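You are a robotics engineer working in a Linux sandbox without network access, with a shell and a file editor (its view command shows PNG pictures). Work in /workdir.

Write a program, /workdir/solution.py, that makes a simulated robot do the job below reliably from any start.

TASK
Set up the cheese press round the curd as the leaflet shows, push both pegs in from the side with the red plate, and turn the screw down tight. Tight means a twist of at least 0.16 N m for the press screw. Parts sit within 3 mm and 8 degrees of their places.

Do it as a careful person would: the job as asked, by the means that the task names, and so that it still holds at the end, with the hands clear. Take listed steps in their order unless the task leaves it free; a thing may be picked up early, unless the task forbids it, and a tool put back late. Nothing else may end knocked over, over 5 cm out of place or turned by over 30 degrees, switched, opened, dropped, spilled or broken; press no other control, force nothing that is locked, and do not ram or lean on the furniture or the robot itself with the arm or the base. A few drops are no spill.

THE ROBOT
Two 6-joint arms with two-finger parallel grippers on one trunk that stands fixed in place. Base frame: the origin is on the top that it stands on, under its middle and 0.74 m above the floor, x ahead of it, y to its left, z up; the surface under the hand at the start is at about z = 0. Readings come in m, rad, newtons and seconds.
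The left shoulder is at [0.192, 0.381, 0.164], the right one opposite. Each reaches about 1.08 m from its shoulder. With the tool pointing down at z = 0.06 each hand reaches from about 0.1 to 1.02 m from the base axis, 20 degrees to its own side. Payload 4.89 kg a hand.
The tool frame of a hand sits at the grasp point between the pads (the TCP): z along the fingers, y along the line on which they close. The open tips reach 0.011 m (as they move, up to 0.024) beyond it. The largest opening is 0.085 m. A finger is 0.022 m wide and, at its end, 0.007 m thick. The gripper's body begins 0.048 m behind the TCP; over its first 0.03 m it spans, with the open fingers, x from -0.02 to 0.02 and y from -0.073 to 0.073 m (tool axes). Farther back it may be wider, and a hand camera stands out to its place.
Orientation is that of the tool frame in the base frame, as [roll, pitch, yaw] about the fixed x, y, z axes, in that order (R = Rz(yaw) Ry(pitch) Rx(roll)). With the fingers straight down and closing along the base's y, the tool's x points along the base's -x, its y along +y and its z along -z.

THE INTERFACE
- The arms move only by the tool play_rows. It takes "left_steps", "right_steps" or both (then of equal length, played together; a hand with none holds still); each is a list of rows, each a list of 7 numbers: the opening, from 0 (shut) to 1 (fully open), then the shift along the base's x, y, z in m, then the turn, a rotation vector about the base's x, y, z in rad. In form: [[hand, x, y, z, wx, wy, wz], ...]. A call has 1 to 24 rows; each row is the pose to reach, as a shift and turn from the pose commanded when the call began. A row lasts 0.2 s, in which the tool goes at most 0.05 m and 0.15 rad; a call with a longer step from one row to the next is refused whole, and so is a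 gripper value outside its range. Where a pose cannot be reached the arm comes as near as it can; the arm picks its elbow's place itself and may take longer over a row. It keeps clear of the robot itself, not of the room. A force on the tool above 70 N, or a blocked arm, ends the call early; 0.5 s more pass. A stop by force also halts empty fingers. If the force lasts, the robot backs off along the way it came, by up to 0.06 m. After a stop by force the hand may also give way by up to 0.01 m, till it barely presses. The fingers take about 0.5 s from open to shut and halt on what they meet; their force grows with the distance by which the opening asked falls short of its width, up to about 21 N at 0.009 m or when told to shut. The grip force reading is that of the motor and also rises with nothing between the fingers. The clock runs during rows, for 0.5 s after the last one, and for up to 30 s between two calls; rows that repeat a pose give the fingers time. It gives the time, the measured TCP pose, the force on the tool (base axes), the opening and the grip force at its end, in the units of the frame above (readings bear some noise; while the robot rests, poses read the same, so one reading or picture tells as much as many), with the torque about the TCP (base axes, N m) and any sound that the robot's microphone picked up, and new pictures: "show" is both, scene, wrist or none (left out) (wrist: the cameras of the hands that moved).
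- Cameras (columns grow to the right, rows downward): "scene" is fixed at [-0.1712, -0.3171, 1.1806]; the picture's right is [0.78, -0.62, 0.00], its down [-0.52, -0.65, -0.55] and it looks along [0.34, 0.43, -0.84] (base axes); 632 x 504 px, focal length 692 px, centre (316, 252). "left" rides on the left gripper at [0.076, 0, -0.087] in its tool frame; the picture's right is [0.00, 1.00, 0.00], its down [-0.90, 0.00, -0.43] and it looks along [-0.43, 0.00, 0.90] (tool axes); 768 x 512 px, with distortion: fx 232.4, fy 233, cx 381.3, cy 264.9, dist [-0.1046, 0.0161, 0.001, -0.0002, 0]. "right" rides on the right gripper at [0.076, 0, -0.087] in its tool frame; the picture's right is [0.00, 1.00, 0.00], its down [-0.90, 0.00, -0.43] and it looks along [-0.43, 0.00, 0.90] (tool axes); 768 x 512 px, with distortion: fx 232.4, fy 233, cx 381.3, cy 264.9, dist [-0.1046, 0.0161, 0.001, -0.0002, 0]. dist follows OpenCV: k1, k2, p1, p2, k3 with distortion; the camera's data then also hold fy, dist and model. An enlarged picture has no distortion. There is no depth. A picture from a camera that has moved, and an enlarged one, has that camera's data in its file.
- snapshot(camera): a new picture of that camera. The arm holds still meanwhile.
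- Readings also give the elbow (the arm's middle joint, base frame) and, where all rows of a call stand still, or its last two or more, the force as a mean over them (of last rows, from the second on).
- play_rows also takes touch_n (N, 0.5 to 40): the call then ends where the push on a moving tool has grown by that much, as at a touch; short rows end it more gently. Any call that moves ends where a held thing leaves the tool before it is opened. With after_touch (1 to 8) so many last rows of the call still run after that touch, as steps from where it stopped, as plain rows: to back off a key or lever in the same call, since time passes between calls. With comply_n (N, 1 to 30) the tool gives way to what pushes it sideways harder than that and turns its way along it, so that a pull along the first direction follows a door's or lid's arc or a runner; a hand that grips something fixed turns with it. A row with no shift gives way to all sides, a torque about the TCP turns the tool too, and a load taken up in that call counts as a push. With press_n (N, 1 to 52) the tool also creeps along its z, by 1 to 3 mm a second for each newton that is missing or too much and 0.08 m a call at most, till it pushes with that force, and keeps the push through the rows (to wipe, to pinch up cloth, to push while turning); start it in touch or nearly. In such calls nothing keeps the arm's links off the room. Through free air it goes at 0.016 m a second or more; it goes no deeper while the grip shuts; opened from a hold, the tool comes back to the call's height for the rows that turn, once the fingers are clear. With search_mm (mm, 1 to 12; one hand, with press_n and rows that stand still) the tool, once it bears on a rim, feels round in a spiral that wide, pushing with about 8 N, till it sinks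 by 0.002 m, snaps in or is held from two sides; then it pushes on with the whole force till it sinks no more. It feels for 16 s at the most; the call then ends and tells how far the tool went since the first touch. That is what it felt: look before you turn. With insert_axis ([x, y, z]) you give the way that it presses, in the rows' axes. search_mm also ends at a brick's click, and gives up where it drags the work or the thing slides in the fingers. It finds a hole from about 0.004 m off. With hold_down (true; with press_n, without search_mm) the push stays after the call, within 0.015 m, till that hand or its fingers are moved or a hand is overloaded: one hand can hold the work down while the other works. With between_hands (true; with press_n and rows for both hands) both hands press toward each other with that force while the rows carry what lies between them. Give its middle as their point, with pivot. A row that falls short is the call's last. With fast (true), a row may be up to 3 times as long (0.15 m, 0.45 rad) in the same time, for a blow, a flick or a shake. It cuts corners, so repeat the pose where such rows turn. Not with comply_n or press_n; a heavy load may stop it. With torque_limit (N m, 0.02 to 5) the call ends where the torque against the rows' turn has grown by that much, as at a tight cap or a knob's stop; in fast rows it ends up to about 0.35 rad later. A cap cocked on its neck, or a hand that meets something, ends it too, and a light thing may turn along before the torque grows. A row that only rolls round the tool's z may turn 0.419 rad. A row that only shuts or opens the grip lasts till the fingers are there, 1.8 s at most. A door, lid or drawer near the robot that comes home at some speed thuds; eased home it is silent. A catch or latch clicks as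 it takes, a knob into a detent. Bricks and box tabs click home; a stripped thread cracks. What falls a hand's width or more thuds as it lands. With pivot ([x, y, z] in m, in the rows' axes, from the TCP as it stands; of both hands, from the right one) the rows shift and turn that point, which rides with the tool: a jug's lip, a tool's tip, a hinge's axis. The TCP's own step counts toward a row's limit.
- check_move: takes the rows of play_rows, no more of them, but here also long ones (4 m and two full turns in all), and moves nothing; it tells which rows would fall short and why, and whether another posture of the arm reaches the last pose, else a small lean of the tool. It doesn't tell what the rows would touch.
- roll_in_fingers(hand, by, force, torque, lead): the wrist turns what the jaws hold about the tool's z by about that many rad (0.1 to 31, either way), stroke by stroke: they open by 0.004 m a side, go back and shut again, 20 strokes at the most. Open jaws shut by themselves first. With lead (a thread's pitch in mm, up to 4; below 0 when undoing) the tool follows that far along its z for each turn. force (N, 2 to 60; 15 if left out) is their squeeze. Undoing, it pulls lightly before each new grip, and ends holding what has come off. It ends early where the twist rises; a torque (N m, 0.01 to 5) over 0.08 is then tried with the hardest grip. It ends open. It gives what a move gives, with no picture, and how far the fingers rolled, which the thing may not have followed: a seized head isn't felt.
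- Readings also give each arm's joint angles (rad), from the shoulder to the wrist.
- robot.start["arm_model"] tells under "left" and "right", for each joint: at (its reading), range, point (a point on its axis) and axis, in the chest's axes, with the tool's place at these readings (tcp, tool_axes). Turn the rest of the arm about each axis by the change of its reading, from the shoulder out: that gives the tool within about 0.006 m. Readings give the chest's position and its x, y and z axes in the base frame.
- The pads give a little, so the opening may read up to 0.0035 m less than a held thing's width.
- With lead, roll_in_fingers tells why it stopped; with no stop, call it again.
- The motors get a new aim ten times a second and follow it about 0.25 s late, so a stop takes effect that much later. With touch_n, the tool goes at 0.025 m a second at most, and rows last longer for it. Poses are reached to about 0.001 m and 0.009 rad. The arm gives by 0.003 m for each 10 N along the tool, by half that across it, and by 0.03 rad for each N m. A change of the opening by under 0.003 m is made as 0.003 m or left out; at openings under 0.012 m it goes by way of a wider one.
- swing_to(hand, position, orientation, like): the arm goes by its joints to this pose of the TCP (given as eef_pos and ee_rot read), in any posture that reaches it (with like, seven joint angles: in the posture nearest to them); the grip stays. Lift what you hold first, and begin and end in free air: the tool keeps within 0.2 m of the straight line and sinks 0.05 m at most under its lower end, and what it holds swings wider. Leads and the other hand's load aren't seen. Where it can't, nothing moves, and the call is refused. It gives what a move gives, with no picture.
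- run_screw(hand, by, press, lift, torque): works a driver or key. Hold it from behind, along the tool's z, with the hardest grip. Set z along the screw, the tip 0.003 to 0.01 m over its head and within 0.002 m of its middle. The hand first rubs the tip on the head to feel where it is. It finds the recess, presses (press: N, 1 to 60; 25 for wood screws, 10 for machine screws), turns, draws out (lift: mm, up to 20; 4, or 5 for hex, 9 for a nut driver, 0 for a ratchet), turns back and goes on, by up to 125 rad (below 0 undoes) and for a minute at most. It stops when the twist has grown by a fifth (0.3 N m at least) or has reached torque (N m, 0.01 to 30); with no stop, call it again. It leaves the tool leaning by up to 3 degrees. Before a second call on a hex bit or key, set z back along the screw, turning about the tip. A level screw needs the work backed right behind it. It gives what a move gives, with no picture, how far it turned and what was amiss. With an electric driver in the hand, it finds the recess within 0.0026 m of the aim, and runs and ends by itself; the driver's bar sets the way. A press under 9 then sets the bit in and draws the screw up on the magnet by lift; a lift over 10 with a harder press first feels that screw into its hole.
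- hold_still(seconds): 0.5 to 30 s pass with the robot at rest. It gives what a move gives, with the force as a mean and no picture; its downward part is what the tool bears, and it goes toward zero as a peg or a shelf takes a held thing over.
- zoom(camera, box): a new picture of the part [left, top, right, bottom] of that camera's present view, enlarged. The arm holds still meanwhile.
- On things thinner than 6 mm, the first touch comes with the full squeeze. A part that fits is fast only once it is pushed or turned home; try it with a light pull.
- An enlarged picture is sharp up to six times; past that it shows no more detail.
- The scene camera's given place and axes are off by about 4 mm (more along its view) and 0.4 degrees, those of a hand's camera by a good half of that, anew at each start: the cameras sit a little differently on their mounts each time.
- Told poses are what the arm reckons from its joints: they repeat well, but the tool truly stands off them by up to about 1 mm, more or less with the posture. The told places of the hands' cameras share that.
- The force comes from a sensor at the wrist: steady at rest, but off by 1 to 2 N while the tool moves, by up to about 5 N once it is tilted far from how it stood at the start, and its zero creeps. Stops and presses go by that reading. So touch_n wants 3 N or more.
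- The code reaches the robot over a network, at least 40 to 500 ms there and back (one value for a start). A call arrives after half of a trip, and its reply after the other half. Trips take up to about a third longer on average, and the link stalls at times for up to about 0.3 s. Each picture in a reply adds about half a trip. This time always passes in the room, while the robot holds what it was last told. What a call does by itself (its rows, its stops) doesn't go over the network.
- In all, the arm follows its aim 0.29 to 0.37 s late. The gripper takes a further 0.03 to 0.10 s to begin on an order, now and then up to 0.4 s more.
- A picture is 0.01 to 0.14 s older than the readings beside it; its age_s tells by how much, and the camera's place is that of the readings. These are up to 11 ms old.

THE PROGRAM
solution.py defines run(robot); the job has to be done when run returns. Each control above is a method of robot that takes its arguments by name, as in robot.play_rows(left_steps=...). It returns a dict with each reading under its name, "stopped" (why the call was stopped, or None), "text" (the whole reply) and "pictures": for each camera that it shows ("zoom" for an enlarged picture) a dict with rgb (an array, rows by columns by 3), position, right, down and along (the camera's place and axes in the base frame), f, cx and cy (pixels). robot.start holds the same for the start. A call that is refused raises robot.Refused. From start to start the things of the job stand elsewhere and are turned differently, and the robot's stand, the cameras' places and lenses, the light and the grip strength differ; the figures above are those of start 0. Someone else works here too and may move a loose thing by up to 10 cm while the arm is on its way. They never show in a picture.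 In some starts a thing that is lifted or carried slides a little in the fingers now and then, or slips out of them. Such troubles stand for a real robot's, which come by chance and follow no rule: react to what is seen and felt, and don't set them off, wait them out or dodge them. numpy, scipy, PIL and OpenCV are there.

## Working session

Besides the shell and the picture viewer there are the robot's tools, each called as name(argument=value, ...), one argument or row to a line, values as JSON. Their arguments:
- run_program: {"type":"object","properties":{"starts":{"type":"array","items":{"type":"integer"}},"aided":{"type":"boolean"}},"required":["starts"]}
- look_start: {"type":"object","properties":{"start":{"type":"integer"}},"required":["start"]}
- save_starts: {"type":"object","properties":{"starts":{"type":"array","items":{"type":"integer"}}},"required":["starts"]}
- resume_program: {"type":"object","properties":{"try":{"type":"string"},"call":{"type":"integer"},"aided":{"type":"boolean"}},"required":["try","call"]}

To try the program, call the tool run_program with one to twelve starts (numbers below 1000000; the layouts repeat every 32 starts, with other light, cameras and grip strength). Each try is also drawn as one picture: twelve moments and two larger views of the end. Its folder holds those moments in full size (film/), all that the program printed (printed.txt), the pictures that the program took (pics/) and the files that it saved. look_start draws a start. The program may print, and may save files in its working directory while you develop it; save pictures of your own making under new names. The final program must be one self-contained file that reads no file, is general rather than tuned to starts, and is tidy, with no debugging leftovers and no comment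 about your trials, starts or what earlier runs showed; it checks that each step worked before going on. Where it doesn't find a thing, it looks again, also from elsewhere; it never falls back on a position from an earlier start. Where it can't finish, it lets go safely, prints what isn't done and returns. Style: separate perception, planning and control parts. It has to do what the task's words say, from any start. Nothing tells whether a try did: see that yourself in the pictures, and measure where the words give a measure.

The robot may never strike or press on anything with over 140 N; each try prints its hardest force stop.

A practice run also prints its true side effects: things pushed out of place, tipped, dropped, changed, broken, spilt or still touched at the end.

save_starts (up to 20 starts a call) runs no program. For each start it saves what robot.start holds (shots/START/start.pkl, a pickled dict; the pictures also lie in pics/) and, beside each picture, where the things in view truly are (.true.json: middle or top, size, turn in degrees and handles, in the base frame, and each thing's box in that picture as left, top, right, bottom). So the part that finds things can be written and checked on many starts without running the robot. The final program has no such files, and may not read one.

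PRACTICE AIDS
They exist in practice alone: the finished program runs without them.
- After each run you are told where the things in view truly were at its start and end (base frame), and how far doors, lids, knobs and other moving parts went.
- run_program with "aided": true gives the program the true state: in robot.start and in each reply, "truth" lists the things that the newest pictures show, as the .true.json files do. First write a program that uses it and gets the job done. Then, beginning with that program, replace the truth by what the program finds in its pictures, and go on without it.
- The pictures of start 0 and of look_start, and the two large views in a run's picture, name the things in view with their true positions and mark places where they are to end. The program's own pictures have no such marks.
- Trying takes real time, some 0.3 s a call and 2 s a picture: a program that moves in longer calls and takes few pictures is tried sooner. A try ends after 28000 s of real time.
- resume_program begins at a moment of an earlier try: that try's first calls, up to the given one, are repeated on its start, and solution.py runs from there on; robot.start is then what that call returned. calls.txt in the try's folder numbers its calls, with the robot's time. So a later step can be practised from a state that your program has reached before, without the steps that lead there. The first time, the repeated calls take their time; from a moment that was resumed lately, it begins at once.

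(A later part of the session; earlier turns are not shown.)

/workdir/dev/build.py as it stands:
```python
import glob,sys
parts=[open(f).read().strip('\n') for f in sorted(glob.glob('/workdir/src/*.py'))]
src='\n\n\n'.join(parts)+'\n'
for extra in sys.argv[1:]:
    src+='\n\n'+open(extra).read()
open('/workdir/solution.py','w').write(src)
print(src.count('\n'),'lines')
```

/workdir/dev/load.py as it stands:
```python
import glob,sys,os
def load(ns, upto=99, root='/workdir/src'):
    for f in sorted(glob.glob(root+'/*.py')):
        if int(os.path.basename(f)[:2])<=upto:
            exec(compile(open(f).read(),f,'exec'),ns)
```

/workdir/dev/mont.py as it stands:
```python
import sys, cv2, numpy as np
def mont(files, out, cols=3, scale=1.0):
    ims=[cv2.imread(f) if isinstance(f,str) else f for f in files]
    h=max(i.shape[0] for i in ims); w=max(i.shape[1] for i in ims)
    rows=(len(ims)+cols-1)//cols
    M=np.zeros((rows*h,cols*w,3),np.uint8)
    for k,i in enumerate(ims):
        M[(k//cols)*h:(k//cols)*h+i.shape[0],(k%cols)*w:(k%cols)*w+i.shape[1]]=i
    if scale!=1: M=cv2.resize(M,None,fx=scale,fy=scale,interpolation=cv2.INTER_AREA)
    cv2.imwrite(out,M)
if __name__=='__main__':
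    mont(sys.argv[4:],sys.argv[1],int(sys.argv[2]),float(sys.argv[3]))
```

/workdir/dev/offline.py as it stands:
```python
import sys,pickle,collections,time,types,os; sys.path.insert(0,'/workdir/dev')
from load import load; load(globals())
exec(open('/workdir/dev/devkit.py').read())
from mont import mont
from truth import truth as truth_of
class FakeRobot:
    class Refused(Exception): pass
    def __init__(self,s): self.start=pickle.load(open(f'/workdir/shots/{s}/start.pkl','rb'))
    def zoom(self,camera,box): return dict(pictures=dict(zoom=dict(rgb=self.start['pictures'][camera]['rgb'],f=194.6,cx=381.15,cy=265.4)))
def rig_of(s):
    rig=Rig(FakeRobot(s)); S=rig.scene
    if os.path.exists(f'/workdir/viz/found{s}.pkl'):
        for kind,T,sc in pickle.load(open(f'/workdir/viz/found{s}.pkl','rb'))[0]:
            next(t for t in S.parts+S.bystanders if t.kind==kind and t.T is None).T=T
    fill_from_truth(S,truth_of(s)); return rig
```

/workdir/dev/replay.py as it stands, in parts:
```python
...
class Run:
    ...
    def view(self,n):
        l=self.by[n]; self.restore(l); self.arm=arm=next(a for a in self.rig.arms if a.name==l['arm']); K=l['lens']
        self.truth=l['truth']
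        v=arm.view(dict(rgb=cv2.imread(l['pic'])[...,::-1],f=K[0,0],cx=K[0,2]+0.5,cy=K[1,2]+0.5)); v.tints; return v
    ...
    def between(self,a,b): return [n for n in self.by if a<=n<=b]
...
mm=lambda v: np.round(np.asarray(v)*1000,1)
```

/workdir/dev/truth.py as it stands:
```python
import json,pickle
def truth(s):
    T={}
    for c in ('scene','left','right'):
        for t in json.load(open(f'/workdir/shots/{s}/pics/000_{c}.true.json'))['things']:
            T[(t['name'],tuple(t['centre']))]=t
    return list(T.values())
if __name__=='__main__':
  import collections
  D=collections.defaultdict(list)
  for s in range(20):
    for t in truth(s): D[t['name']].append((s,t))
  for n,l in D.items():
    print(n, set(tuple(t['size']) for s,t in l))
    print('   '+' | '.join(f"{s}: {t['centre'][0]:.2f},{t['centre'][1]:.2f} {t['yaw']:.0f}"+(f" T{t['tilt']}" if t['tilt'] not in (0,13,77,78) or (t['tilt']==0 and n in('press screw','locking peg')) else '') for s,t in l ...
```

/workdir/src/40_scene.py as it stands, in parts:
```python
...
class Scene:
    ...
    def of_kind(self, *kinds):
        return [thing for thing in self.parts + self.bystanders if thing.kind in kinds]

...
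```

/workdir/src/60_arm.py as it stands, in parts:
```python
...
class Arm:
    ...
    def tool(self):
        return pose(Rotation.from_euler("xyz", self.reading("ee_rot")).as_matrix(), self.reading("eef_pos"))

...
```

```bash
cd /workdir; cat src/55_places.py src/56_transfers.py; cat dev/replay.py dev/spy.py
```

```text
# ======================================================================================
# Planning: where the parts belong
# ======================================================================================

Place = namedtuple("Place", "T way entry side")
Place.__doc__ = "A part's goal pose, and the way it moves into it and from how far; `side` is None for a spot on the table."

Fit = namedtuple("Fit", "entry play slack pushes")
Fit.__doc__ = """How a part goes in: its travel (mm), the room for opening the fingers (mm), how far short of home it
may be let go (mm), and the pushes to try on it (N)."""

FITS = {"dish": Fit(10, 3.7, 2, (4,)), "drainer": Fit(10, 1.7, 2, (4, 7)), "curd": Fit(18, 4, 3, ()),
        "hoop": Fit(41, 4, 2, (4, 7)), "follower": Fit(21, 4, 2.5, (4,)), "block": Fit(17, 4, 2.5, (4, 7)),
        "post": Fit(29, 8, 2, (4, 9, 16)), "beam": Fit(53, 6, 2, (4, 8, 14)), "peg": Fit(42, 4, 22, (5,)),
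        "screw": Fit(50, 4, 24, (4, 8))}

# For each part on the press's axis: the part that centres it, and its height over that part in millimetres.
STACK = {"dish": ("base", 36), "drainer": ("dish", 3.8), "curd": ("drainer", 5), "hoop": ("drainer", 5),
         "follower": ("hoop", 36), "block": ("follower", 21.3), "screw": ("beam", -16.3)}


def supports_of(scene, kind, side):
    """The parts besides the base that settle where a part has to go."""
    if kind == "peg":
        return [scene.fitted("post", side), scene.fitted("beam")]
    return [] if kind in ("dish", "post", "beam") else [scene.fitted(STACK[kind][0])]


def place_of(scene, kind, side=0):
    """Where a part belongs in the press as it stands."""
    base, supports, way = scene.base.T, supports_of(scene, kind, side), -Z
    if kind == "post":
        T = base @ shift(side * POST_SPAN, 0, BASE_TOP - POST_FOOT)
    elif kind == "beam":
        T = base @ shift((BASE_TOP - POST_FOOT + POST_SHOULDER) * Z)
    elif kind == "peg":
        post, beam = supports
        hole, way = apply(post.T, POST_HOLE * Z), unit(beam.T[:3, 1] * [1, 1, 0])
        to_beam_side = (apply(beam.T, [side * POST_SPAN, -BEAM_SIDE, 0]) - hole) @ way
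        T = frame(hole + (to_beam_side + PEG_SHAFT) * way, -way, base[:3, 0])
    else:
        T = frame(apply(supports[0].T if supports else base, STACK[kind][1] * MM * Z), Z, base[:3, 0])
    return Place(T, way, FITS[kind].entry * MM, side)


def turned_like(place, kind, T):
    """A place in which the part is turned as much like the pose T as its symmetry allows."""
    P = max(place.T @ symmetries(kind), key=lambda P: np.sum(P[:3, :3] * T[:3, :3]))
    return place._replace(T=P if kind in FOLDS else frame(P[:3, 3], P[:3, 2], T[:3, 0]))


def open_places(scene, kind):
    return [place_of(scene, kind, side) for side in ((-1, 1) if KIT.count(kind) > 1 else (0,)) if not scene.fitted(kind, side)]


def next_kind(scene):
    """The kind of part that the leaflet calls for next, or None once all are in."""
    return next((kind for kind in KIT[1:] if not all(part.fitted for part in scene.of_kind(kind))), None)


def misfit(kind, T, place):
    """How a part at the pose T stands off a place: short of home along the way in, across that way, and in angle."""
    middle = BODIES[kind].middle
    offset = apply(place.T, middle) - apply(T, middle)
    short = offset @ place.way
    axes = (2, 0) if kind in FOLDS else (2,)
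    angle = max(angle_between(T[:3, a] * (np.sign(T[:3, a] @ place.T[:3, a]) if a == 0 or kind in REVERSIBLE else 1),
                              place.T[:3, a]) for a in axes)
    return short, np.linalg.norm(offset - short * place.way), angle


def seat(scene, part):
    """Books a part as fitted if it sits in one of its open places; tells whether it does."""
    kind = part.kind
    for place in open_places(scene, kind):
        short, across, angle = misfit(kind, part.T, place)
        if (-(0.014 if kind == "screw" else 6 * MM) < short < (FITS[kind].slack + 0.5) * MM
                and across < (1.6 * MM if kind in ("dish", "curd") else 2.5 * MM) and angle < np.radians(6)):
            if kind not in ("peg", "screw"):
                aside = (part.middle - apply(place.T, part.body.middle)) * [1, 1, 0]
                part.T = shift(aside * (kind in STACK)) @ place.T
            part.fitted, part.side = True, place.side
            return True
    return False


def table_poses(kind):
    """The poses in which a part may be let go on the table; from a tilted one, follower and beam sink upright."""
    rests = rests_of(kind)
    if kind in ("follower", "beam"):
        return [rests[0], set_down(kind, tipped(42)), rests[1]]
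    return rests[1:2] if kind in ("peg", "screw") else rests


def table_places(scene, thing, near):
    """Places on the bare table where a thing could be set down, the roomiest and nearest first."""
    spots = np.array(list(itertools.product(np.arange(0.1, 0.52, 0.02), np.arange(-0.5, scene.left_edge - 0.08, 0.02), [0.01])))
    room = np.min([scene.distance(spots, 0.25, [thing])] + [capsule.depth(spots) - 0.03 for capsule in scene.stand], 0)
    merit = np.minimum(room, thing.body.radius + 0.06) - 0.1 * np.linalg.norm(spots - near * [1, 1, 0], axis=1)
    merit -= np.maximum(0.29 - np.min([np.linalg.norm((spots - base)[:, :2], axis=1) for base in scene.bases], 0), 0)
    for _ in range(6):
        spot = spots[np.argmax(merit)]
        merit[np.linalg.norm(spots - spot, axis=1) < 0.09] = -1
        for rest in table_poses(thing.kind):
            for yaw in np.arange(1 if abs(rest[2, 2]) > 0.99 and thing.kind not in FOLDS else 8) * 3 * np.pi / 4:
                T = shift(*spot[:2], 0) @ turn(Z, yaw) @ rest
                if scene.distance(apply(T, skin_of(thing.kind)[0][::5]), 0.03, [thing]).min() > 0.015:
                    yield Place(T, -Z, 0.008, None)
# ======================================================================================
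# Planning: which hand takes which part, and how
# ======================================================================================

STANDOFF, LIFT, HOVER = 0.075, 0.06, 0.02
STROKE = 5 * np.pi / 3

# The cost put on going on from a state that is a step forward, though no single transfer leads from it into the press.
UNPLANNED = 15.0

Transfer = namedtuple("Transfer", "cost arm thing grasp tool place parking")


def slide(poses, directions, distances):
    """For each pose, the poses shifted along its direction by the distances."""
    moved = np.repeat(poses[:, None], len(distances), 1)
    moved[..., :3, 3] += np.asarray(distances)[:, None] * np.reshape(directions, (-1, 1, 3))
    return moved


def best_tool(arm, tools, checks, leeway=0.0):
    """The cost and index of the best of the tool poses; each check is a mover and the lines it must pass."""
    room = np.where(tools[:, 2, 2] < 0.1, 1.0, -1.0)
    for mover, lines, credit in checks:
        live = room >= 0
        if live.any():
            found = mover.room_on(lines[live], leeway)
            room[live] = np.minimum(room[live], np.where(found < 0, found, found + credit))
    q = arm.kinematics.solve(tools)
    strain = (0.03 * np.abs(q[:, 5]) + 2 * np.maximum(np.abs(q[:, 5]) - 2.6, 0) + np.maximum(0.7 - q[:, 2], 0)
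              + 0.5 * np.minimum(np.abs(q[:, 5] - arm.joints[5]), 0.3))
    crowding = 1.5 * (1 - np.clip(room / 0.012, 0, 1)) ** 2 + 1.5 * np.maximum(1 - room / SCANT, 0)
    strain += sum(2.5 * (np.linalg.norm((tools - missed) * [0.1, 0.1, 0.1, 1], axis=(1, 2)) < 0.015) for missed in arm.missed)
    cost = np.where(room < 0, np.inf, crowding + strain + 0.8 * (1 + tools[:, 2, 2]) + 0.5 * np.abs(tools[:, 2, 1]))
    return cost.min(), int(np.argmin(cost))


def grasp_frame(thing):
    """A thing's pose, less the roll of a round thing that lies on its side."""
    T = thing.T
    return frame(T[:3, 3], T[:3, 2], Z) if thing.kind not in FOLDS and abs(T[2, 2]) < 0.9 else T


def best_pick(arm, thing, grasp):
    """The cost of the best way for an arm to take a thing with a grasp, and the tool's pose for it."""
    tools = grasp_frame(thing) @ symmetries(thing.kind) @ grasp.T
    tools = tools[(tools[:, 2, 2] < -0.35) & (np.abs(tools[:, 2, 1]) < 0.4)]
    if not len(tools):
        return np.inf, None
    cost, best = best_tool(arm, tools, [
        (arm.mover(grasp.gap, None, [thing]), slide(tools, -tools[:, :3, 2], np.linspace(0, STANDOFF, 7)), 0),
        (arm.mover(grasp.width, None, [thing]), tools[:, None], 0),
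        (arm.mover(grasp.width, Load(thing, inverse(grasp.T))), slide(tools, Z, np.linspace(LIFT, 0.025, 4)), 0.004)])
    return cost, tools[best]


def released_gap(kind, width):
    return min(width + 2 * FITS[kind].play * MM, FULL_GAP)


def best_place(arm, load, width, place):
    """The cost of the best way to bring a load to its place, and the place with the part turned to suit.

    A load that is already in the hand never sits quite as planned, and so gets some leeway."""
    turns = symmetries(load.thing.kind)
    tools = place.T @ turns @ inverse(load.T)
    opened = arm.mover(released_gap(load.thing.kind, width), None, [load.thing])
    cost, best = best_tool(arm, tools, [
        (opened, slide(tools, -tools[:, :3, 2], np.linspace(0, STANDOFF, 6)), 0),
        (arm.mover(width, None, [load.thing]), slide(tools, -place.way, np.linspace(0, place.entry, 5)), 0),
        (arm.mover(width, load), slide(tools, -place.way, [place.entry + HOVER]), 0.004)], 2.5 * MM * (load is arm.load))
    return cost, place._replace(T=place.T @ turns[best])


def plan_transfer(arms, things, places, failed=()):
    """The best way of taking one of the things to one of the places, or None; `failed` ones cost more."""
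    best = None
    for grasp in grasps_for(things[0].kind):
        if best and grasp.cost > best.cost - 0.6:
            break
        for arm, thing in itertools.product(arms, things):
            cost, tool = best_pick(arm, thing, grasp)
            cost += grasp.cost + sum(0.4 + 0.8 * (t.grasp.T is grasp.T) + 0.8 * np.allclose(t.parking, arm.other.planned_parking)
                                     for t in failed if t.arm is arm and t.thing is thing)
            for place in places:
                if cost < (best.cost if best else np.inf):
                    far = distance(tool, place.T) + np.linalg.norm(place.T[:2, 3] - arm.kinematics.base[:2])
                    total = cost + 0.3 * far + best_place(arm, Load(thing, inverse(grasp.T)), grasp.width, place)[0]
                    if total < (best.cost if best else np.inf):
                        best = Transfer(total, arm, thing, grasp, tool, place, arm.other.planned_parking)
    return best


@contextmanager
def imagined(thing, T):
    """Within this, a thing is taken to be somewhere else, or nowhere."""
    true, thing.T = thing.T, T
    try:
        yield
    finally:
        thing.T = true


def uprightness(thing):
    return abs(thing.T[2, 2]) if thing.kind in REVERSIBLE else thing.T[2, 2]


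def can_pick(arms, thing):
    return any(np.isfinite(best_pick(arm, thing, grasp)[0]) for grasp in grasps_for(thing.kind) for arm in arms)


def plan_staging(arms, scene, thing, sequel, failed):
    """A transfer of a thing to a spot on the table, or None. Its cost includes `sequel()`, that of going on from there."""
    if can_pick(arms, thing):
        for spot in table_places(scene, thing, (thing.middle + scene.base.middle) / 2):
            transfer = plan_transfer(arms, [thing], [spot], failed)
            if transfer:
                with imagined(thing, spot.T):
                    cost = transfer.cost + sequel()
                if np.isfinite(cost):
                    return transfer._replace(cost=cost)
    return None


def plan_step(rig, kind, failed):
    """The next transfer towards fitting a part of this kind: into the press, to a handier spot, or of what is in its way."""
    scene, arms = rig.scene, rig.ready_arms
    loose = scene.loose()
    things, places = [part for part in loose if part.kind == kind], open_places(scene, kind)

    def direct():
        return plan_transfer(arms, things, places, failed)

    def direct_cost():
        transfer = direct()
        return transfer.cost if transfer else np.inf

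    def staged():
        def restaged(thing):
            righted = uprightness(thing) + 0.25
            return plan_staging(arms, scene, thing, lambda: min(direct_cost(), UNPLANNED if uprightness(thing) > righted else np.inf),
                                failed)

        return next(filter(None, map(restaged, things)), None)

    def cleared():
        def outlook():
            return min(direct_cost(), UNPLANNED) if any(can_pick(arms, thing) for thing in things) else np.inf

        def gap_to(blocker):
            return min(np.linalg.norm(blocker.middle - thing.middle) for thing in things + [scene.base])

        as_it_is = outlook()
        for blocker in sorted((part for part in loose if part not in things), key=gap_to)[:5]:
            with imagined(blocker, None):
                blocks = outlook() < as_it_is - 2
            transfer = blocks and plan_staging(arms, scene, blocker, outlook, failed)
            if transfer:
                return transfer
        return None

    options = []
    for extra, least, plan in ((0.0, 1.0, direct), (1.5, 3.0, staged), (2.5, 5.0, cleared)):
        for further, pans in ((0.0, Arm.PARKING), (2.5, Arm.PARKING_FAR_OUT)):
            if things and all(cost > extra + further + least for cost, _ in options):
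                with rig.arms_parked(pans):
                    transfer = plan()
                options += [(transfer.cost + extra + further, transfer)] if transfer else []
    return min(options, key=lambda option: option[0])[1] if options else None


def best_hand(rig, plan):
    """The arm for which `plan(arm)`, a cost and a tool pose, comes out best, with that pose and the other arm's parking."""
    for pans in (Arm.PARKING, Arm.PARKING_FAR_OUT):
        with rig.arms_parked(pans):
            options = [(*plan(arm), arm, arm.other.planned_parking) for arm in rig.ready_arms]
        cost, tool, arm, parking = min(options, key=lambda option: option[0] + 0.5 * distance(option[1], option[2].tool))
        if np.isfinite(cost):
            return arm, tool, parking
    return None


def best_push(arm, peg, way):
    """The cost of the best pose in which the shut finger tips meet the head of a peg that is home, and that pose."""
    head = apply(place_of(arm.rig.scene, "peg", peg.side).T, PEG_LENGTH * Z) - 2 * MM * Z
    tools = []
    for tilt, side in itertools.product(np.radians([15, 35, 0, 55]), (1, -1)):
        R = frame((0, 0, 0), np.sin(tilt) * way - np.cos(tilt) * Z, -side * way)
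        tools.append(shift(head - apply(R, [-side * 0.011, 0, finger_reach(0)])) @ R)
    tools, mover = np.array(tools), arm.mover(0, None, [peg])
    behind = shift(-(FITS["peg"].slack + 6) * MM * way) @ tools
    cost, best = best_tool(arm, tools, [(mover, slide(tools, -way, np.linspace(0, 0.03, 4)), 0),
                                                   (mover, slide(behind, -tools[:, :3, 2], np.linspace(0, STANDOFF, 5)), 0)])
    return cost, tools[best]


def knob_pose(screw, orientation):
    """The tool's pose, turned as given, in which the pads lie beside the screw's knob."""
    return pose(orientation[:3, :3], apply(screw.T, (SCREW_KNOB + 0.009) * Z))


def best_knob_grip(arm, screw, gap):
    """The cost of turning the screw's knob from above with this arm, and the tool's pose at the start of a stroke."""
    tools = knob_pose(screw, TOOL_DOWN) @ symmetries("screw")
    roll = np.nan_to_num(arm.kinematics.solve(tools)[:, 5] * arm.kinematics.mirror[1], nan=np.pi)
    room = arm.mover(gap, None, [screw]).room_on(slide(tools, Z, np.linspace(-0.01, STANDOFF, 6)))
    free = np.sum((room >= 0) & (np.abs(roll) < STROKE / 2 + 0.14)) > 20
    return 0.0 if free else np.inf, tools[np.argmin(np.abs(roll + STROKE / 2))]
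# load a spied run: R=Run('024_start7'); R.at(n) -> (rig, view) for the look made at call n
exec(open('/workdir/dev/offline.py').read())
import glob, json
class Run:
    def __init__(self,name):
        self.dir='/workdir/runs/'+name; self.looks=[]
        with open(self.dir+'/looks.pkl','rb') as f:
            while True:
                try: self.looks.append(pickle.load(f))
                except EOFError: break
        pics=sorted(glob.glob(self.dir+'/pics/*_zoom.png'),key=lambda p:int(os.path.basename(p).split('_')[0]))[2*(int(name[:3])<29):]
        for l,p in zip(self.looks,pics): l['pic']=p
        self.by={l['n']:l for l in self.looks}
        self.rig=Rig(FakeRobot(0)); self.cks=sorted(glob.glob(self.dir+'/ck*.pkl'))
    def restore(self,ck):
        rig=self.rig; S=rig.scene; things=S.parts+S.bystanders; S.left_edge=ck['edge']; rig.state.update(ck['state'])
        for t,v in zip(things,ck['things']): t.T,t.held,t.fitted,t.side=v
        for a,c in zip(rig.arms,ck['arms']):
            a.camera.correction=c['corr']; a.camera.calibrated=c.get('cal',True); a.aim=c['aim']; a.opening=c['opening']; a.camera.samples=[np.tile(c['table'],(5,1))]
            a.load=c['load'] and Load(things[c['load'][0]],c['load'][1])
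        if ck.get('heights') is not None: S.set_clutter(ck['heights'])
        return rig
    def ck(self,n): return self.restore(pickle.load(open(f'{self.dir}/ck{n:04d}.pkl','rb')))
    def view(self,n):
        l=self.by[n]; self.restore(l); self.arm=arm=next(a for a in self.rig.arms if a.name==l['arm']); K=l['lens']
        self.truth=l['truth']
        v=arm.view(dict(rgb=cv2.imread(l['pic'])[...,::-1],f=K[0,0],cx=K[0,2]+0.5,cy=K[1,2]+0.5)); v.tints; return v
    def views(self,*ns): return [self.view(n) for n in ns]
    def between(self,a,b): return [n for n in self.by if a<=n<=b]
    def err(self,kind,T):
        c=[np.array(t['centre'])-apply(T,BODIES[kind].middle) for t in self.truth if ALL.get(t['name'])==kind]
        return np.round(-min(c,key=np.linalg.norm)*1000,1) if c else None
mm=lambda v: np.round(np.asarray(v)*1000,1)
# ---- development logging (never part of the final program)
import pickle, sys, time, traceback
exec(open('/workdir/dev/devkit.py').read())
SPY = dict(n=0, truth=[], rig=None, looks=[], quiet=0)
RESUME = globals().get('RESUME')
def log(*a, **k):
    rig = SPY['rig']
    with open('log.txt', 'a') as f: print(f"[{SPY['n']} {rig.state['clock'] if rig else 0:.0f}s c{time.process_time():.0f}]", *a, file=f, **k)
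class Counted:
    def __init__(self, robot): self.__dict__.update(robot=robot, Refused=robot.Refused, start=robot.start)
    def __getattr__(self, name):
        f = getattr(self.robot, name)
        def g(**kw):
            SPY['n'] += 1; r = f(**kw)
            if r.get('truth'): SPY['truth'] = r['truth']
            if r.get('stopped') and 'as much as' not in r['stopped']: log('  STOP', name, r['stopped'][:150])
            if name == 'play_rows' and 'short' in r['text']: log('  TEXT', r['text'][max(r['text'].index('short') - 30, 0):][:130].replace('\n', ' '))
            for k in r:
                if 'sound' in k or 'heard' in k: log('  SOUND', r[k])
            return r
        return g
def snap(rig):
    S = rig.scene; things = S.parts + S.bystanders
    return dict(state={k: v for k, v in rig.state.items() if k not in ('pictures', 'truth')}, edge=S.left_edge,
                things=[(t.T, t.held, t.fitted, t.side) for t in things],
                arms=[dict(cal=a.camera.calibrated, corr=a.camera.correction, aim=a.aim, opening=a.opening, table=np.median(np.vstack(a.camera.samples), 0),
                           load=a.load and (things.index(a.load.thing), a.load.T)) for a in rig.arms])
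def restore(rig, ck):
    S = rig.scene; things = S.parts + S.bystanders; S.left_edge = ck['edge']
    for t, v in zip(things, ck['things']): t.T, t.held, t.fitted, t.side = v
    for a, c in zip(rig.arms, ck['arms']):
        a.camera.correction = c['corr']; a.camera.calibrated = c.get('cal', True); a.aim = c['aim']; a.opening = c['opening']; a.camera.samples = [np.tile(c['table'], (50000, 1))]
        a.load = c['load'] and Load(things[c['load'][0]], c['load'][1])
    if ck.get('heights') is not None: S.set_clutter(ck['heights'])
def err(kind, T):
    c = [np.array(t['centre']) - apply(T, BODIES[kind].middle) for t in SPY['truth'] if ALL.get(t['name']) == kind]
    return 'e' + str(np.round(-min(c, key=np.linalg.norm) * 1000, 1)) if c else ''
def hook(owner, name, before=None, after=None):
    f = owner[name] if isinstance(owner, dict) else getattr(owner, name)
    def g(*a, **k):
        x = before(*a, **k) if before else None
        r = f(*a, **k)
        if after: after(r, x, *a, **k)
        return r
    owner.__setitem__(name, g) if isinstance(owner, dict) else setattr(owner, name, g)
G = globals(); mm = lambda v: np.round(np.asarray(v) * 1000, 1)
def _look(v, x, arm, *a, **k):
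    if a and a[0] is not None and not SPY['quiet'] and v.shows(v.project(a[0])).mean() < 0.95: log(f'    look covers {v.shows(v.project(a[0])).mean():.2f} f{v.lens[0,0]:.0f}')
    SPY['looks'].append(dict(n=SPY['n'], arm=arm.name, lens=v.lens, truth=SPY['truth'], **snap(arm.rig)))
    with open('looks.pkl', 'ab') as f: pickle.dump(SPY['looks'][-1], f)
hook(Arm, 'look', after=_look)
def _refit(r, T0, S, t, views, *a, **k):
    if not SPY['quiet'] or r < 0.7: log(f'    refit {t.kind} {r:.2f} v{len(views)} d{mm(t.middle - apply(T0, t.body.middle))} r{mm(np.linalg.norm(rotvec_between(T0, t.T))):.0f}', err(t.kind, t.T))
hook(Scene, 'refit', lambda S, t, *a, **k: t.T, _refit)
def _held(r, x, kind, T, tool, *a):
    m = BODIES[kind].middle; log(f'    held {kind} {r.score:.2f} d{mm((apply(r.T, m) - apply(T, m)) @ tool[:3, :3])} r{np.round(rotvec_between(T, r.T) @ tool[:3, :3] * 1000)}', err(kind, r.T))
hook(G, 'fit_held', after=_held)
def _found(r, x, *a, **k):
    if r or not SPY['quiet']: log('    found', *[f'{s.kind} {s.score:.2f} {np.round(apply(s.T, BODIES[s.kind].middle)[:2], 2)}' for s in r], sep=' | ')
hook(G, 'find_things', after=_found)
def quiet(d): SPY['quiet'] += d
for name in ('explore', 'look_again'): hook(G, name, lambda *a: quiet(1), lambda *a: quiet(-1))
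for name in ('look_again', 'search_table', 'set_aside', 'push_home', 'tighten'):
    hook(G, name, lambda *a, name=name: log('--', name, np.round(a[1], 3) if name == 'look_again' else ''))
for name in ('relocate', 'relocate_press'): hook(Scene, name, after=lambda r, x, *a, name=name, **k: log('   ', name, r))
hook(Scene, 'calibrate', after=lambda r, x, S, cam, name, views: log('  calibrate', name, r, len(views), mm(cam.correction[:3, 3]), mm(rotvec_between(np.eye(4), cam.correction))))
hook(G, 'red_plate_seen', after=lambda r, x, *a: log(f'  red {r:.2f}'))
hook(G, 'plan_step', after=lambda P, x, rig, kind, failed: log('==', kind, P and f'{P.thing.kind} {P.arm.name} cost {P.cost:.2f} g{P.grasp.cost:.2f} w{P.grasp.width*1000:.0f}/{P.grasp.gap*1000:.0f} tilt {np.degrees(np.arccos(-P.tool[2,2].clip(-1,1))):.0f} side {P.place.side} at {np.round(P.thing.middle,3)} park {P.parking[0]:.1f}'))
def _go(r, x, arm, T, *a, **k):
    if 'touch_n' in k and (r or k['touch_n'] < 10): log(f"    go touch {k['touch_n']} -> {r} off{mm(arm.tool[:3, 3] - T[:3, 3])} F{arm.reading('force')} gap {arm.gap*1000:.1f}")
hook(Arm, 'go', after=_go)
hook(Arm, 'grip', after=lambda r, x, arm, o: o in (0, CURD_GAP) and log(f"    grip gap {arm.gap*1000:.1f} f{arm.reading('grasp_force')}"))
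hook(Arm, 'play', after=lambda r, x, arm, poses, **k: (r == 'fell short' and log('  SHORT', mm(arm.tool[:3, 3] - poses[-1][:3, 3]), np.round(arm.joints, 2)),
     SPY.get('wind') and (r or abs(arm.reading('moment')[2]) > 0.07) and log(f"    wind q{arm.joints[5]:.2f} m{arm.reading('moment')[2]:.2f} gap {arm.gap*1000:.1f}")))
hook(G, 'wind', lambda *a: SPY.update(wind=1), lambda *a: SPY.update(wind=0))
hook(G, 'push_in', after=lambda r, x, arm, place, *a: log('  pushed', arm.load.thing.kind, mm(misfit(arm.load.thing.kind, arm.tool @ arm.load.T, place))))
def _seat(S, part): return [mm(misfit(part.kind, part.T, p)) for p in open_places(S, part.kind)]
hook(G, 'seat', _seat, lambda r, x, S, part: min(abs(m[0]) + m[1] for m in x) < 30 and log('  seat', part.kind, r, min(x, key=lambda m: m[1])))
hook(G, 'check_peg', after=lambda r, x, arm, peg: log('  peg gap', mm(peg_gap(arm.rig.scene, peg))))
hook(G, 'check_screw', after=lambda r, x, arm, s: log('  screw gap', mm(screw_gap(arm.rig.scene)), err('screw', s.T)))
hook(Job, 'note', lambda job, t: (SPY.update(quiet=0), log('TROUBLE', t), 'worked out' in str(t) and log(traceback.format_exc())))
def _ck(job):
    if job.explored and not any(a.load for a in job.rig.arms):
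        pickle.dump(dict(snap(job.rig), heights=job.scene.heights, doubtful=job.doubtful, tight=job.tight), open(f"ck{SPY['n']:04d}.pkl", 'wb'))
hook(Job, 'recover', _ck)
_run, _explore, _Job = run, explore, Job
def run(robot):
    r = Counted(robot)
    if RESUME:
        ck = pickle.load(open(f'/workdir/runs/{RESUME[0]}/ck{RESUME[1]:04d}.pkl', 'rb')); SPY['n'] = RESUME[1]
        r.start = {**ck['state'], **robot.start, 'pictures': pickle.load(open('/workdir/shots/0/start.pkl', 'rb'))['pictures']}
    def job_of(rig):
        SPY['rig'] = rig; job = _Job(rig)
        if RESUME: restore(rig, ck); job.doubtful, job.tight, job.explored = ck['doubtful'], ck['tight'], True
        return job
    G['Job'] = job_of
    _run(r); log('END')
```

```bash
cd /workdir; python dev/build.py; awk -F'[][ ]' '$2>=345 && $2<=475' runs/036_start8/log.txt | cut -c1-170
```

```text
2917 lines
[345 680s c178]     grip gap 0.0 f35.6
[348 688s c178]     go touch 4 -> False off[-0.4  0.3 -0.2] F[-1.5  0.   0.7] gap 0.0
[352 695s c178]     refit post 0.81 v1 d[ 0.1  0.4 -0. ] r0 e[-0.8 -0.1  0.9]
[352 695s c179]     refit beam 0.86 v1 d[-0.2  0.1 -0. ] r2 e[-0.3  0.   0.5]
[352 695s c179]     refit peg 0.93 v1 d[ 0.1  0.3 -0.1] r8 e[-0.8  0.4 -0. ]
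[352 695s c179]   peg gap -0.1
[352 695s c182] == screw screw right cost 4.10 g2.00 w17/35 tilt 14 side 0 at [ 0.582 -0.382  0.017] park -1.0
[355 706s c183]     refit screw 0.81 v1 d[-0.9  0.6 -0.4] r12 e[-0.8  0.2  1. ]
[357 709s c183]     refit screw 0.85 v1 d[-0.2  0.  -0. ] r50 e[-1.   0.2  1. ]
[359 713s c183]     go touch 5 -> False off[ 0.1 -0.2  0.5] F[-0.5 -0.6  0.2] gap 34.8
[360 715s c183]     grip gap 17.2 f44.6
[363 718s c183]     held screw 0.88 d[ 0.2 -0.5 -0.4] r[  8.  18. -12.] e[-0.9  0.9  1. ]
[366 734s c187]   TEXT  would meet the robot's body; short by 0.017 m and 0.052 rad) right joints allow a turn about the tool's z of: [2.967, -0.175] che
[366 734s c187]   SHORT [ 18.2 -56.3  28.5] [ 1.07  0.34  1.61  0.4   2.73 -1.52]
[367 736s c187] TROUBLE the right arm found no free route
[368 736s c187]   TEXT  would meet the robot's body; short by 0.004 m and 0.0 rad) right joints allow a turn about the tool's z of: [4.538, -1.571] chest
[369 737s c188]     held screw 0.88 d[ 0.  -0.6 -0.1] r[  8.  16. -13.] e[0.1 1.4 1. ]
[370 737s c188]   TEXT  would meet the robot's body; short by 0.029 m and 0.0 rad) right joints allow a turn about the tool's z of: [4.538, -1.571] chest
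[370 739s c188]   SHORT [ 46.6  -7.  -44.1] [ 1.04  0.32  1.61  0.4   2.71 -1.52]
[371 740s c188] TROUBLE the right arm found no free route
[372 740s c188]   TEXT  would meet the robot's body; short by 0.005 m and 0.0 rad) right joints allow a turn about the tool's z of: [4.538, -1.571] chest
[372 741s c188]   SHORT [ -0.   -0.  -46.3] [ 1.04  0.32  1.61  0.4   2.71 -1.52]
[373 742s c188] -- set_aside 
[374 742s c188]   TEXT  would meet the robot's body; short by 0.03 m and 0.0 rad) right joints allow a turn about the tool's z of: [4.538, -1.571] chest 
[374 743s c188]   SHORT [179.5  30.6 235.7] [ 1.04  0.32  1.61  0.4   2.71 -1.52]
[376 744s c191]   TEXT  would meet the robot's body; short by 0.028 m and 0.0 rad) right joints allow a turn about the tool's z of: [4.538, -1.571] chest
[376 747s c191]   SHORT [189.7  57.5  15.5] [ 1.04  0.32  1.61  0.4   2.71 -1.52]
[379 757s c193]     go touch 4 -> True off[ 0.2 -0.2 19.7] F[-0.1  1.2  0.9] gap 16.8
[382 763s c193] -- look_again [ 0.161 -0.12   0.017]
[395 796s c195]     refit base 0.66 v4 d[0. 0. 0.] r0 e[ 0.1  0.2 -0.1]
[395 796s c202]     relocate_press True
[395 796s c207] == screw screw left cost 1.25 g0.20 w52/70 tilt 21 side 0 at [ 0.16  -0.12   0.016] park -1.0
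[401 834s c210]     refit screw 0.82 v1 d[ 0.1 -0.4  0.7] r11 e[ 0.4 -0.7  1.1]
[403 836s c210]     refit screw 0.80 v1 d[ 0.1 -0.2  0.2] r16 e[ 0.5 -0.9  1.2]
[405 840s c210]     go touch 5 -> False off[-0.1  0.8  0.2] F[ 0.5 -0.2 -0.6] gap 70.0
[406 842s c210]     grip gap 49.6 f44.3
[409 845s c210]     held screw 0.83 d[ 0.5 -1.   0.4] r[-3.  6. -9.] e[-0.3 -0.3  1.1]
[413 855s c213]     look covers 0.94 f194
[413 855s c213]     held screw 0.89 d[ 1.3 -1.2  1.9] r[-223.  -13. -152.] e[1.  1.5 0. ]
[413 855s c213]     refit base 0.83 v2 d[0. 0. 0.] r0 e[-0.5  0.2  0.8]
[414 855s c219]     relocate_press True
[414 855s c220]     refit beam 0.91 v2 d[0.1 1.  1.4] r5 e[ 0.4 -0.8 -0.3]
[417 864s c220]     look covers 0.94 f194
[417 864s c220]     held screw 0.86 d[ 1.3 -1.2  1.9] r[-224.  -11. -153.] e[ 0.9  2.  -0.6]
[417 864s c221]     held screw 0.86 d[-0.2  0.   0.4] r[ 0. 10. -0.] e[ 0.7  1.7 -0.7]
[417 864s c221]     refit base 0.85 v2 d[0. 0. 0.] r0 e[ 0.5 -1.1 -0.5]
[418 864s c226]     relocate_press True
[418 864s c227]     refit beam 0.92 v2 d[0.4 0.6 0.6] r3 e[ 1.  -0.1  0.2]
[420 877s c227]     go touch 4 -> True off[-0.3 -0.3 25.1] F[-1.1  2.1 -1.6] gap 45.2
[421 879s c227]     go touch 8 -> True off[ 0.2 -0.2 22.2] F[-1.3  2.4 -0.6] gap 45.2
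[421 879s c227]   pushed screw [15.2  0.4  3.2]
[425 884s c227]     refit screw 0.58 v1 d[-1.  -0.3  0.4] r53 e[ 0.3 -0.7 15.5]
[425 884s c227]   seat screw True [15.6  1.   3.3]
[425 884s c227] -- look_again [ 0.346 -0.07   0.169]
[438 920s c230]     refit screw 0.29 v4 d[0. 0. 0.] r0 e[-1.1  0.1 16.6]
[438 920s c236] -- tighten 
[443 940s c237]     refit beam 0.90 v2 d[ 0.3  0.1 -0.4] r1 e[ 0.2 -0.  -0.2]
[443 940s c237]     refit screw 0.21 v2 d[0. 0. 0.] r0 e[-1.1  0.1 16.6]
[443 940s c237] TROUBLE the screw is not where it was put
[443 940s c237] -- look_again [ 0.344 -0.07   0.2  ]
[453 962s c240]     refit screw 0.31 v4 d[0. 0. 0.] r0 e[-1.2  0.1 16.3]
[453 962s c245] -- tighten 
[458 982s c246]     refit beam 0.89 v2 d[ 0.2 -0.1  0.1] r2 e[ 0.2 -0.1 -0.3]
[458 982s c246]     refit screw 0.19 v2 d[0. 0. 0.] r0 e[-1.2  0.1 16.3]
[458 982s c246] TROUBLE the screw is not where it was put
[458 982s c246] -- look_again [ 0.344 -0.07   0.199]
[468 1004s c249]     refit screw 0.32 v4 d[0. 0. 0.] r0 e[-1.2  0.1 17.2]
[468 1004s c255] -- tighten 
[473 1024s c255]     refit beam 0.89 v2 d[ 0.2  0.1 -0.1] r1 e[ 0.2 -0.  -0.1]
[473 1024s c256]     refit screw 0.19 v2 d[0. 0. 0.] r0 e[-1.2  0.1 17.2]
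[473 1024s c256] TROUBLE the screw is not where it was put
[473 1024s c256] -- look_again [ 0.344 -0.07   0.2  ]
```

```bash
cd /workdir; awk -F'[][ ]' '$2>=335 && $2<=440' runs/036_start16/log.txt | cut -c1-170; cat src/24_parts.py
```

```text
[335 692s c194]     held peg 0.88 d[-0.3  0.1  0.5] r[-0. -9. -1.] e[ 0.1 -0.1 -0.1]
[338 695s c194]     held peg 0.95 d[-0.5  0.   0.6] r[ -0. -12.  -1.] e[ 0.2  0.5 -1. ]
[338 695s c194]     refit base 0.83 v2 d[0. 0. 0.] r0 e[-0.5  0.6  0.6]
[339 695s c198]     relocate_press True
[339 695s c198]     refit post 0.84 v2 d[ 0.4  0.1 -0. ] r8 e[0.8 0.1 0.7]
[339 695s c199]     refit beam 0.62 v2 d[-0.9 -0.  -0. ] r2 e[-0.7 -1.   0.3]
[342 701s c199]     held peg 0.95 d[-0.3  0.   0.3] r[ -0. -14.   0.] e[ 0.2 -0.1 -0.6]
[342 701s c199]     refit base 0.85 v2 d[-0.1  0.1 -0.2] r0 e[-0.2  0.2 -0.6]
[342 701s c199]     refit post 0.68 v2 d[-0.2 -0.1 -0. ] r5 e[0.4 0.2 0.5]
[342 701s c199]     refit beam 0.75 v2 d[0.5 0.  0. ] r2 e[-0.4 -0.8  0.1]
[344 709s c199]     go touch 5 -> False off[-0.1  0.2 -0.8] F[ 0.3 -0.1 -1.5] gap 15.7
[344 709s c199]   pushed peg [-1.   0.8  6. ]
[348 714s c200]     refit peg 0.92 v1 d[-0.5 -0.1 -1.1] r6 e[-0.2  0.3 -0.9]
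[348 714s c200]   seat peg True [-0.5  1.8  2.1]
[349 714s c200]     refit post 0.79 v1 d[-0.6  0.  -0. ] r18 e[-0.1  0.3  0.5]
[349 714s c200]     refit beam 0.92 v1 d[ 0.1  0.4 -0. ] r4 e[-0.3 -0.4  0.1]
[349 714s c200]     refit peg 0.93 v1 d[ 0.  -0.  -0.1] r0 e[-0.1  0.3 -0.9]
[349 714s c200]   peg gap -0.0
[349 714s c202] == peg peg right cost 3.21 g1.85 w16/34 tilt 20 side -1 at [ 0.391 -0.374  0.006] park -1.0
[352 722s c202]     refit peg 0.95 v1 d[-1.2  0.6  0.7] r2 e[-0.5  0.8  1. ]
[354 724s c203]     refit peg 0.94 v1 d[-0.   0.3  0.1] r1 e[-0.6  1.1  1. ]
[356 728s c203]     go touch 5 -> False off[ 0.4  0.1 -0.2] F[-1.1  0.   0.1] gap 33.6
[357 730s c203]     grip gap 0.0 f21.4
[358 732s c203] TROUBLE the fingers did not shut on the peg as they should
[359 735s c203] -- look_again [ 0.389 -0.373  0.007]
[372 771s c204]     refit peg 0.00 v4 d[0. 0. 0.] r0 e[ 4.4 25.1  0. ]
[372 771s c207] |     found | peg 0.96 [ 0.38 -0.4 ]
[372 771s c223] == peg peg right cost 7.48 g2.35 w16/23 tilt 20 side -1 at [ 0.385 -0.398  0.007] park -1.0
[376 799s c223]     refit peg 0.95 v1 d[-0.3  0.   0.6] r4 e[-0.5 -0.3  0.2]
[378 801s c224]     refit peg 0.94 v1 d[-0.5  0.5 -0.1] r1 e[-1.   0.3  0.1]
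[380 805s c224]     go touch 5 -> False off[-0.1 -0.3  0.1] F[-2.1 -0.3  0. ] gap 22.9
[381 807s c224]     grip gap 0.0 f21.3
[382 809s c224] TROUBLE the fingers did not shut on the peg as they should
[383 812s c224] -- look_again [ 0.384 -0.398  0.007]
[396 847s c263] == peg peg left cost 8.04 g4.11 w61/68 tilt 10 side None at [ 0.39  -0.402  0.006] park -2.1
[402 900s c264]     refit peg 0.95 v1 d[-0.1  0.8  0.7] r6 e[0.4 1.1 0.1]
[404 902s c264]     refit peg 0.96 v1 d[0.2 0.1 0.2] r5 e[0.6 1.2 0.4]
[406 906s c264]     go touch 5 -> False off[-0.3  0.3 -0.2] F[ 0.5 -1.1  0.7] gap 68.4
[407 908s c264]     grip gap 15.9 f30.9
[408 911s c264] TROUBLE the fingers did not shut on the peg as they should
[409 914s c264] -- look_again [ 0.39  -0.401  0.007]
[424 963s c267]     refit peg 0.44 v4 d[0. 0. 0.] r0 e[-20.4   7.2   0.4]
[424 963s c270] |     found | peg 0.79 [ 0.41 -0.41]
[424 963s c302] == peg peg right cost 9.47 g4.11 w61/68 tilt 25 side None at [ 0.41  -0.409  0.007] park -1.9
[429 1006s c303]     refit peg 0.96 v1 d[-0.5  0.4 -0.4] r13 e[-0.3 -0.2 -0.2]
[431 1008s c303]     refit peg 0.96 v1 d[0.4 0.4 0. ] r3 e[ 0.1  0.2 -0.1]
[433 1012s c303]     go touch 5 -> True off[0.5 0.4 2.3] F[-0.3  0.6  2.3] gap 68.4
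[434 1014s c303]     grip gap 15.9 f31.0
[435 1016s c303] TROUBLE the fingers did not shut on the peg as they should
[437 1024s c303] -- look_again [ 0.41  -0.408  0.007]
# ======================================================================================
# The kit: each part's shape in millimetres, with z up as it stands in the finished press
# ======================================================================================


def profile(colour, *vertices, **options):
    return Lathe([tuple(MM * v for v in vertex) for vertex in vertices], colour, **options)


def plank(half_x, half_y, low, high, colour="wood", x=0.0, y=0.0, radius=0.0, bevel=None, place=None):
    return Block(MM * np.array([x - half_x, y - half_y, low]), MM * np.array([x + half_x, y + half_y, high]),
                 colour, MM * radius, bevel and tuple(MM * v for v in bevel), place)


def tipped(degrees, axis=X):
    return turn(axis, np.radians(degrees))


BASE_TOP, POST_SPAN = 0.036, 0.088
POST_FOOT, POST_SHOULDER, POST_HOLE = 0.024, 0.143, 0.171
BEAM_SIDE, PEG_SHAFT, PEG_LENGTH = 0.018, 0.0452, 0.0612
SCREW_KNOB, SCREW_PITCH = 0.08, 1.75 * MM
CURD_WIDTH = 0.056

# The drainer's floor mirrors the lamps, so it is given no colour.
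BODIES = {
    "base": Body([plank(118, 68, 0, 36, radius=3), plank(40, 0.4, 6, 30, "red", y=-68),
                  profile("wood", (52, 36), (56.8, 36), (56, 40.8), (53.4, 40.8), (52, 38))],
                 [plank(9, 10.1, 11, 36, x=x) for x in (-88, 88)]),
    "dish": Body([profile("steel", (0, 0), (50, 0), (58, 24), (55.8, 24), (48.6, 3.8), (42, 3.8), (41.2, 7.9),
                          (39.8, 7.9), (38.8, 3.8), (0, 3.8))]),
    "drainer": Body([profile("blue", (34.1, 0), (38, 0), (38, 18), (35.3, 18), (34.1, 16), (34.1, 5)),
                     profile(None, (0, 0), (36, 0), (36, 5), (0, 5))]),
    "curd": Body([profile("cream", (0, 0), (28, 0, 3.9), (28, 36, 3.9), (0, 36))]),
    "hoop": Body([profile("white", (29.8, 0), (33.4, 0), (33.4, 51.8, 0.8), (29.8, 51.8))]),
    "follower": Body([profile("blue", (0, 0), (29.4, 0), (29.4, 10), (11, 10), (11, 30.5), (9.6, 33), (0, 33))]),
    "block": Body([profile("brown", (0, 11.7), (11.5, 11.7), (12, 0), (20, 0), (19.7, 24, 2.5), (0, 24)),
                   profile("brass", (0, 24), (11, 24), (11, 25.6), (0, 25.6))]),
    "post": Body([plank(14, 15, 24, 143, radius=2), plank(8.7, 9.8, 0, 24), plank(9, 10, 143, 191, bevel=(1.9, 2.4))],
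                 [profile(None, (0, -10), (4.1, -10), (4.1, 10), (0, 10), place=shift(POST_HOLE * Z) @ tipped(90))]),
    "beam": Body([plank(112, 18, 0, 23.5, radius=2),
                  profile("brass", (6.4, 23.5), (14, 23.5), (14, 28.2), (7.8, 28.2), (6.4, 26.2))],
                 [plank(9.3, 10.3, 0, 23.5, x=x) for x in (-88, 88)]
                 + [profile(None, (0, -1), (6.3, -1), (6.3, 30), (0, 30))]),
    "peg": Body([profile("red", (0, 0), (2.35, 0), (3.82, 4.5), (3.82, 45.2), (7.82, 45.2), (7.82, 58.4, 1), (6.6, 61.2),
                         (0, 61.2))], spacing=1.5 * MM),
    "screw": Body([profile("steel", (0, 0), (4.85, 0), (4.85, 2.4), (5.6, 3.3), (5.6, 60.5), (0, 60.5), roughness=1.8),
                   profile("black", (0, 60.5), (9.7, 60.5), (9.7, 68.5), (20, 71.9), (0, 71.9)),
                   Star(25.55 * MM, 71.9 * MM, 88.1 * MM, 4 * MM, 6, 2.15 * MM, "black")], spacing=2 * MM),
    "leaflet": Body([plank(210, 152, -1, 0, "paper", y=152, place=shift(-0.0965 * Y) @ tipped(60.6)),
                     plank(210, 73, 0, 80, None, y=23), plank(210, 42, 80, 160, None, y=38),
                     plank(210, 12, 160, 230, None, y=47)], spacing=10 * MM),
    "holder": Body([plank(88, 32, 0, 34, "brown", radius=2)], spacing=5 * MM),
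    "rest": Body([plank(34, 30, 0, 5, "brown"), plank(34, 14, 5, 14, "brown", y=10)]),
    "saucer": Body([profile("green", (0, 0), (44, 0), (45.5, 8), (0, 8))]),
}

KIT = ("base", "dish", "drainer", "curd", "hoop", "follower", "block", "post", "post", "beam", "peg", "peg", "screw")
BYSTANDERS = ("leaflet", "leaflet", "holder", "rest", "saucer")

# How many equal turns about z leave a thing the same; the others are round.
FOLDS = {"base": 1, "post": 2, "beam": 2, "leaflet": 1, "holder": 2, "rest": 1}
REVERSIBLE = ("curd", "hoop")

# The ways in which a thing can rest besides upright.
TOPPLED = {"curd": [tipped(90)], "hoop": [tipped(90)], "block": [tipped(90), tipped(180)],
           "follower": [tipped(132), tipped(180)], "post": [tipped(90), tipped(90, Y)], "beam": [tipped(90)],
           "peg": [tipped(83.7), tipped(180)], "screw": [tipped(75.3), tipped(180)]}


@lru_cache(None)
def skin_of(kind):
    """Points on a thing's outside, with their normals and colours."""
    body = BODIES[kind]
    return body.skin(np.clip(body.radius / 14, 2 * MM, 20 * MM))


def lowest_point(kind, T):
    body = BODIES[kind]
    ridges = body.ridges
    return (apply(T, ridges.point)[:, 2] - ridges.radius).min()


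def set_down(kind, R, floor=0.0):
    """The pose of a thing so turned, with its middle over the origin and its lowest point on a floor."""
    T = R @ shift(-BODIES[kind].middle)
    return shift((floor - lowest_point(kind, T)) * Z) @ T


@lru_cache(None)
def rests_of(kind):
    """The poses in which a thing rests on the bare table."""
    return [set_down(kind, R) for R in [np.eye(4)] + TOPPLED.get(kind, [])]


@lru_cache(None)
def perches_of(kind):
    """Poses, roughly, in which a thing that has fallen may lie on other things or lean against them."""
    if kind not in KIT[1:]:
        return []
    turns = [np.eye(4)] + TOPPLED.get(kind, [])
    slopes = [tipped(slope, Y if kind == "beam" else X) @ R for slope in (-50, -32, -15, 15, 32, 50) for R in turns[:3]]
    return ([set_down(kind, R, floor) for floor in (0.018, 0.038, 0.06, 0.085) for R in turns]
            + [set_down(kind, R, floor) for floor in (0.0, 0.036) for R in slopes])


def levelled(kind, T):
    """The pose nearest to T, about the same middle, in which a thing would rest on a level surface."""
    up = T[2, :3]
    if kind in FOLDS:
        ups = np.vstack([np.eye(3), -np.eye(3)])
    else:
        heights = {sign * rest[2, 2] for rest in rests_of(kind) for sign in ((1, -1) if kind in REVERSIBLE else (1,))}
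        ups = np.array([np.append(np.sqrt(1 - min(z * z, 1)) * unit(up[:2] + 1e-9), z) for z in heights])
    return T @ turn_about(BODIES[kind].middle, swing(ups[np.argmax(ups @ up)], up))


def leans(kind, T):
    """Whether a thing stands otherwise than it would on a level surface."""
    return not close_to(T, levelled(kind, T), np.inf, 0.05)


def symmetries(kind):
    """The turns that leave a thing the same."""
    count = FOLDS.get(kind, 24)
    turns = [turn(Z, 2 * np.pi * k / count) for k in range(count)]
    if kind in REVERSIBLE:
        turns += [T @ turn_about(BODIES[kind].middle, np.pi * X) for T in turns]
    return np.array(turns)


def corners_of(body, T):
    return apply(T, list(itertools.product(*zip(body.low, body.high))))
```

```bash
cd /workdir; cat dev/offline.py | head -60; cat > /tmp/a.py <<'EOF'
exec(open('/workdir/dev/replay.py').read())
R=Run('036_start16')
print(R.between(349,410))
ims=[]
for n in (352,354,376,378,402,404):
    v=R.view(n); S=R.rig.scene
    peg=[p for p in S.of_kind('peg') if not p.fitted][0]
    ims.append(cv2.imread(R.by[n]['pic']))
    print(n, mm(R.arm.tool[:3,3]), np.round(R.arm.tool[:3,:3],2).tolist(), np.round(peg.T[:3,2],2), mm(peg.T[:3,3]))
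    print([ (t['name'],t['centre'],t.get('turn')) for t in R.truth if 'peg' in t['name']])
mont(ims,'/tmp/m.png',3,0.6)
EOF
python /tmp/a.py
```

```text
import sys,pickle,collections,time,types,os; sys.path.insert(0,'/workdir/dev')
from load import load; load(globals())
exec(open('/workdir/dev/devkit.py').read())
from mont import mont
from truth import truth as truth_of
class FakeRobot:
    class Refused(Exception): pass
    def __init__(self,s): self.start=pickle.load(open(f'/workdir/shots/{s}/start.pkl','rb'))
    def zoom(self,camera,box): return dict(pictures=dict(zoom=dict(rgb=self.start['pictures'][camera]['rgb'],f=194.6,cx=381.15,cy=265.4)))
def rig_of(s):
    rig=Rig(FakeRobot(s)); S=rig.scene
    if os.path.exists(f'/workdir/viz/found{s}.pkl'):
        for kind,T,sc in pickle.load(open(f'/workdir/viz/found{s}.pkl','rb'))[0]:
            next(t for t in S.parts+S.bystanders if t.kind==kind and t.T is None).T=T
    fill_from_truth(S,truth_of(s)); return rig
[349, 352, 354, 362, 366, 368, 372, 376, 378, 386, 390, 392, 396, 402, 404]
352 [ 362.6 -330.1  103.7] [[-0.89, 0.44, 0.09], [0.39, 0.86, -0.33], [-0.22, -0.26, -0.94]] [-0.87  0.48  0.11] [ 417.3 -388.4    2.9]
[('locking peg', [0.39, -0.374, 0.006], None), ('locking peg', [0.335, -0.076, 0.182], None), ('peg rest', [0.26, -0.34, 0.007], None)]
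354 [ 365.8 -342.6   67. ] [[-0.89, 0.44, 0.1], [0.39, 0.86, -0.33], [-0.23, -0.26, -0.94]] [-0.87  0.48  0.11] [ 416.1 -387.9    3.7]
[('locking peg', [0.39, -0.374, 0.006], None), ('locking peg', [0.335, -0.076, 0.182], None), ('peg rest', [0.26, -0.34, 0.007], None)]
376 [ 345.5 -364.8  104.5] [[-0.97, 0.18, 0.18], [0.12, 0.95, -0.29], [-0.23, -0.26, -0.94]] [-0.97  0.22  0.11] [ 414.6 -404.9    3.3]
[('locking peg', [0.385, -0.398, 0.007], None), ('locking peg', [0.335, -0.076, 0.182], None), ('peg rest', [0.26, -0.34, 0.007], None)]
378 [ 352.3 -375.7   67. ] [[-0.96, 0.18, 0.19], [0.12, 0.95, -0.29], [-0.23, -0.26, -0.94]] [-0.97  0.22  0.11] [ 414.2 -404.9    4. ]
[('locking peg', [0.385, -0.398, 0.007], None), ('locking peg', [0.335, -0.076, 0.182], None), ('peg rest', [0.26, -0.34, 0.007], None)]
402 [ 392.1 -385.   100.6] [[0.04, 1.0, -0.04], [0.98, -0.04, -0.17], [-0.17, -0.03, -0.98]] [-0.99  0.12  0.11] [ 419.7 -405.3    3.1]
[('locking peg', [0.389, -0.402, 0.007], None), ('locking peg', [0.335, -0.076, 0.182], None)]
404 [ 391.8 -391.2   61.4] [[0.05, 1.0, -0.04], [0.98, -0.05, -0.17], [-0.17, -0.03, -0.98]] [-0.99  0.12  0.11] [ 419.6 -404.7    3.8]
[('locking peg', [0.389, -0.402, 0.007], None), ('locking peg', [0.335, -0.076, 0.182], None)]
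```

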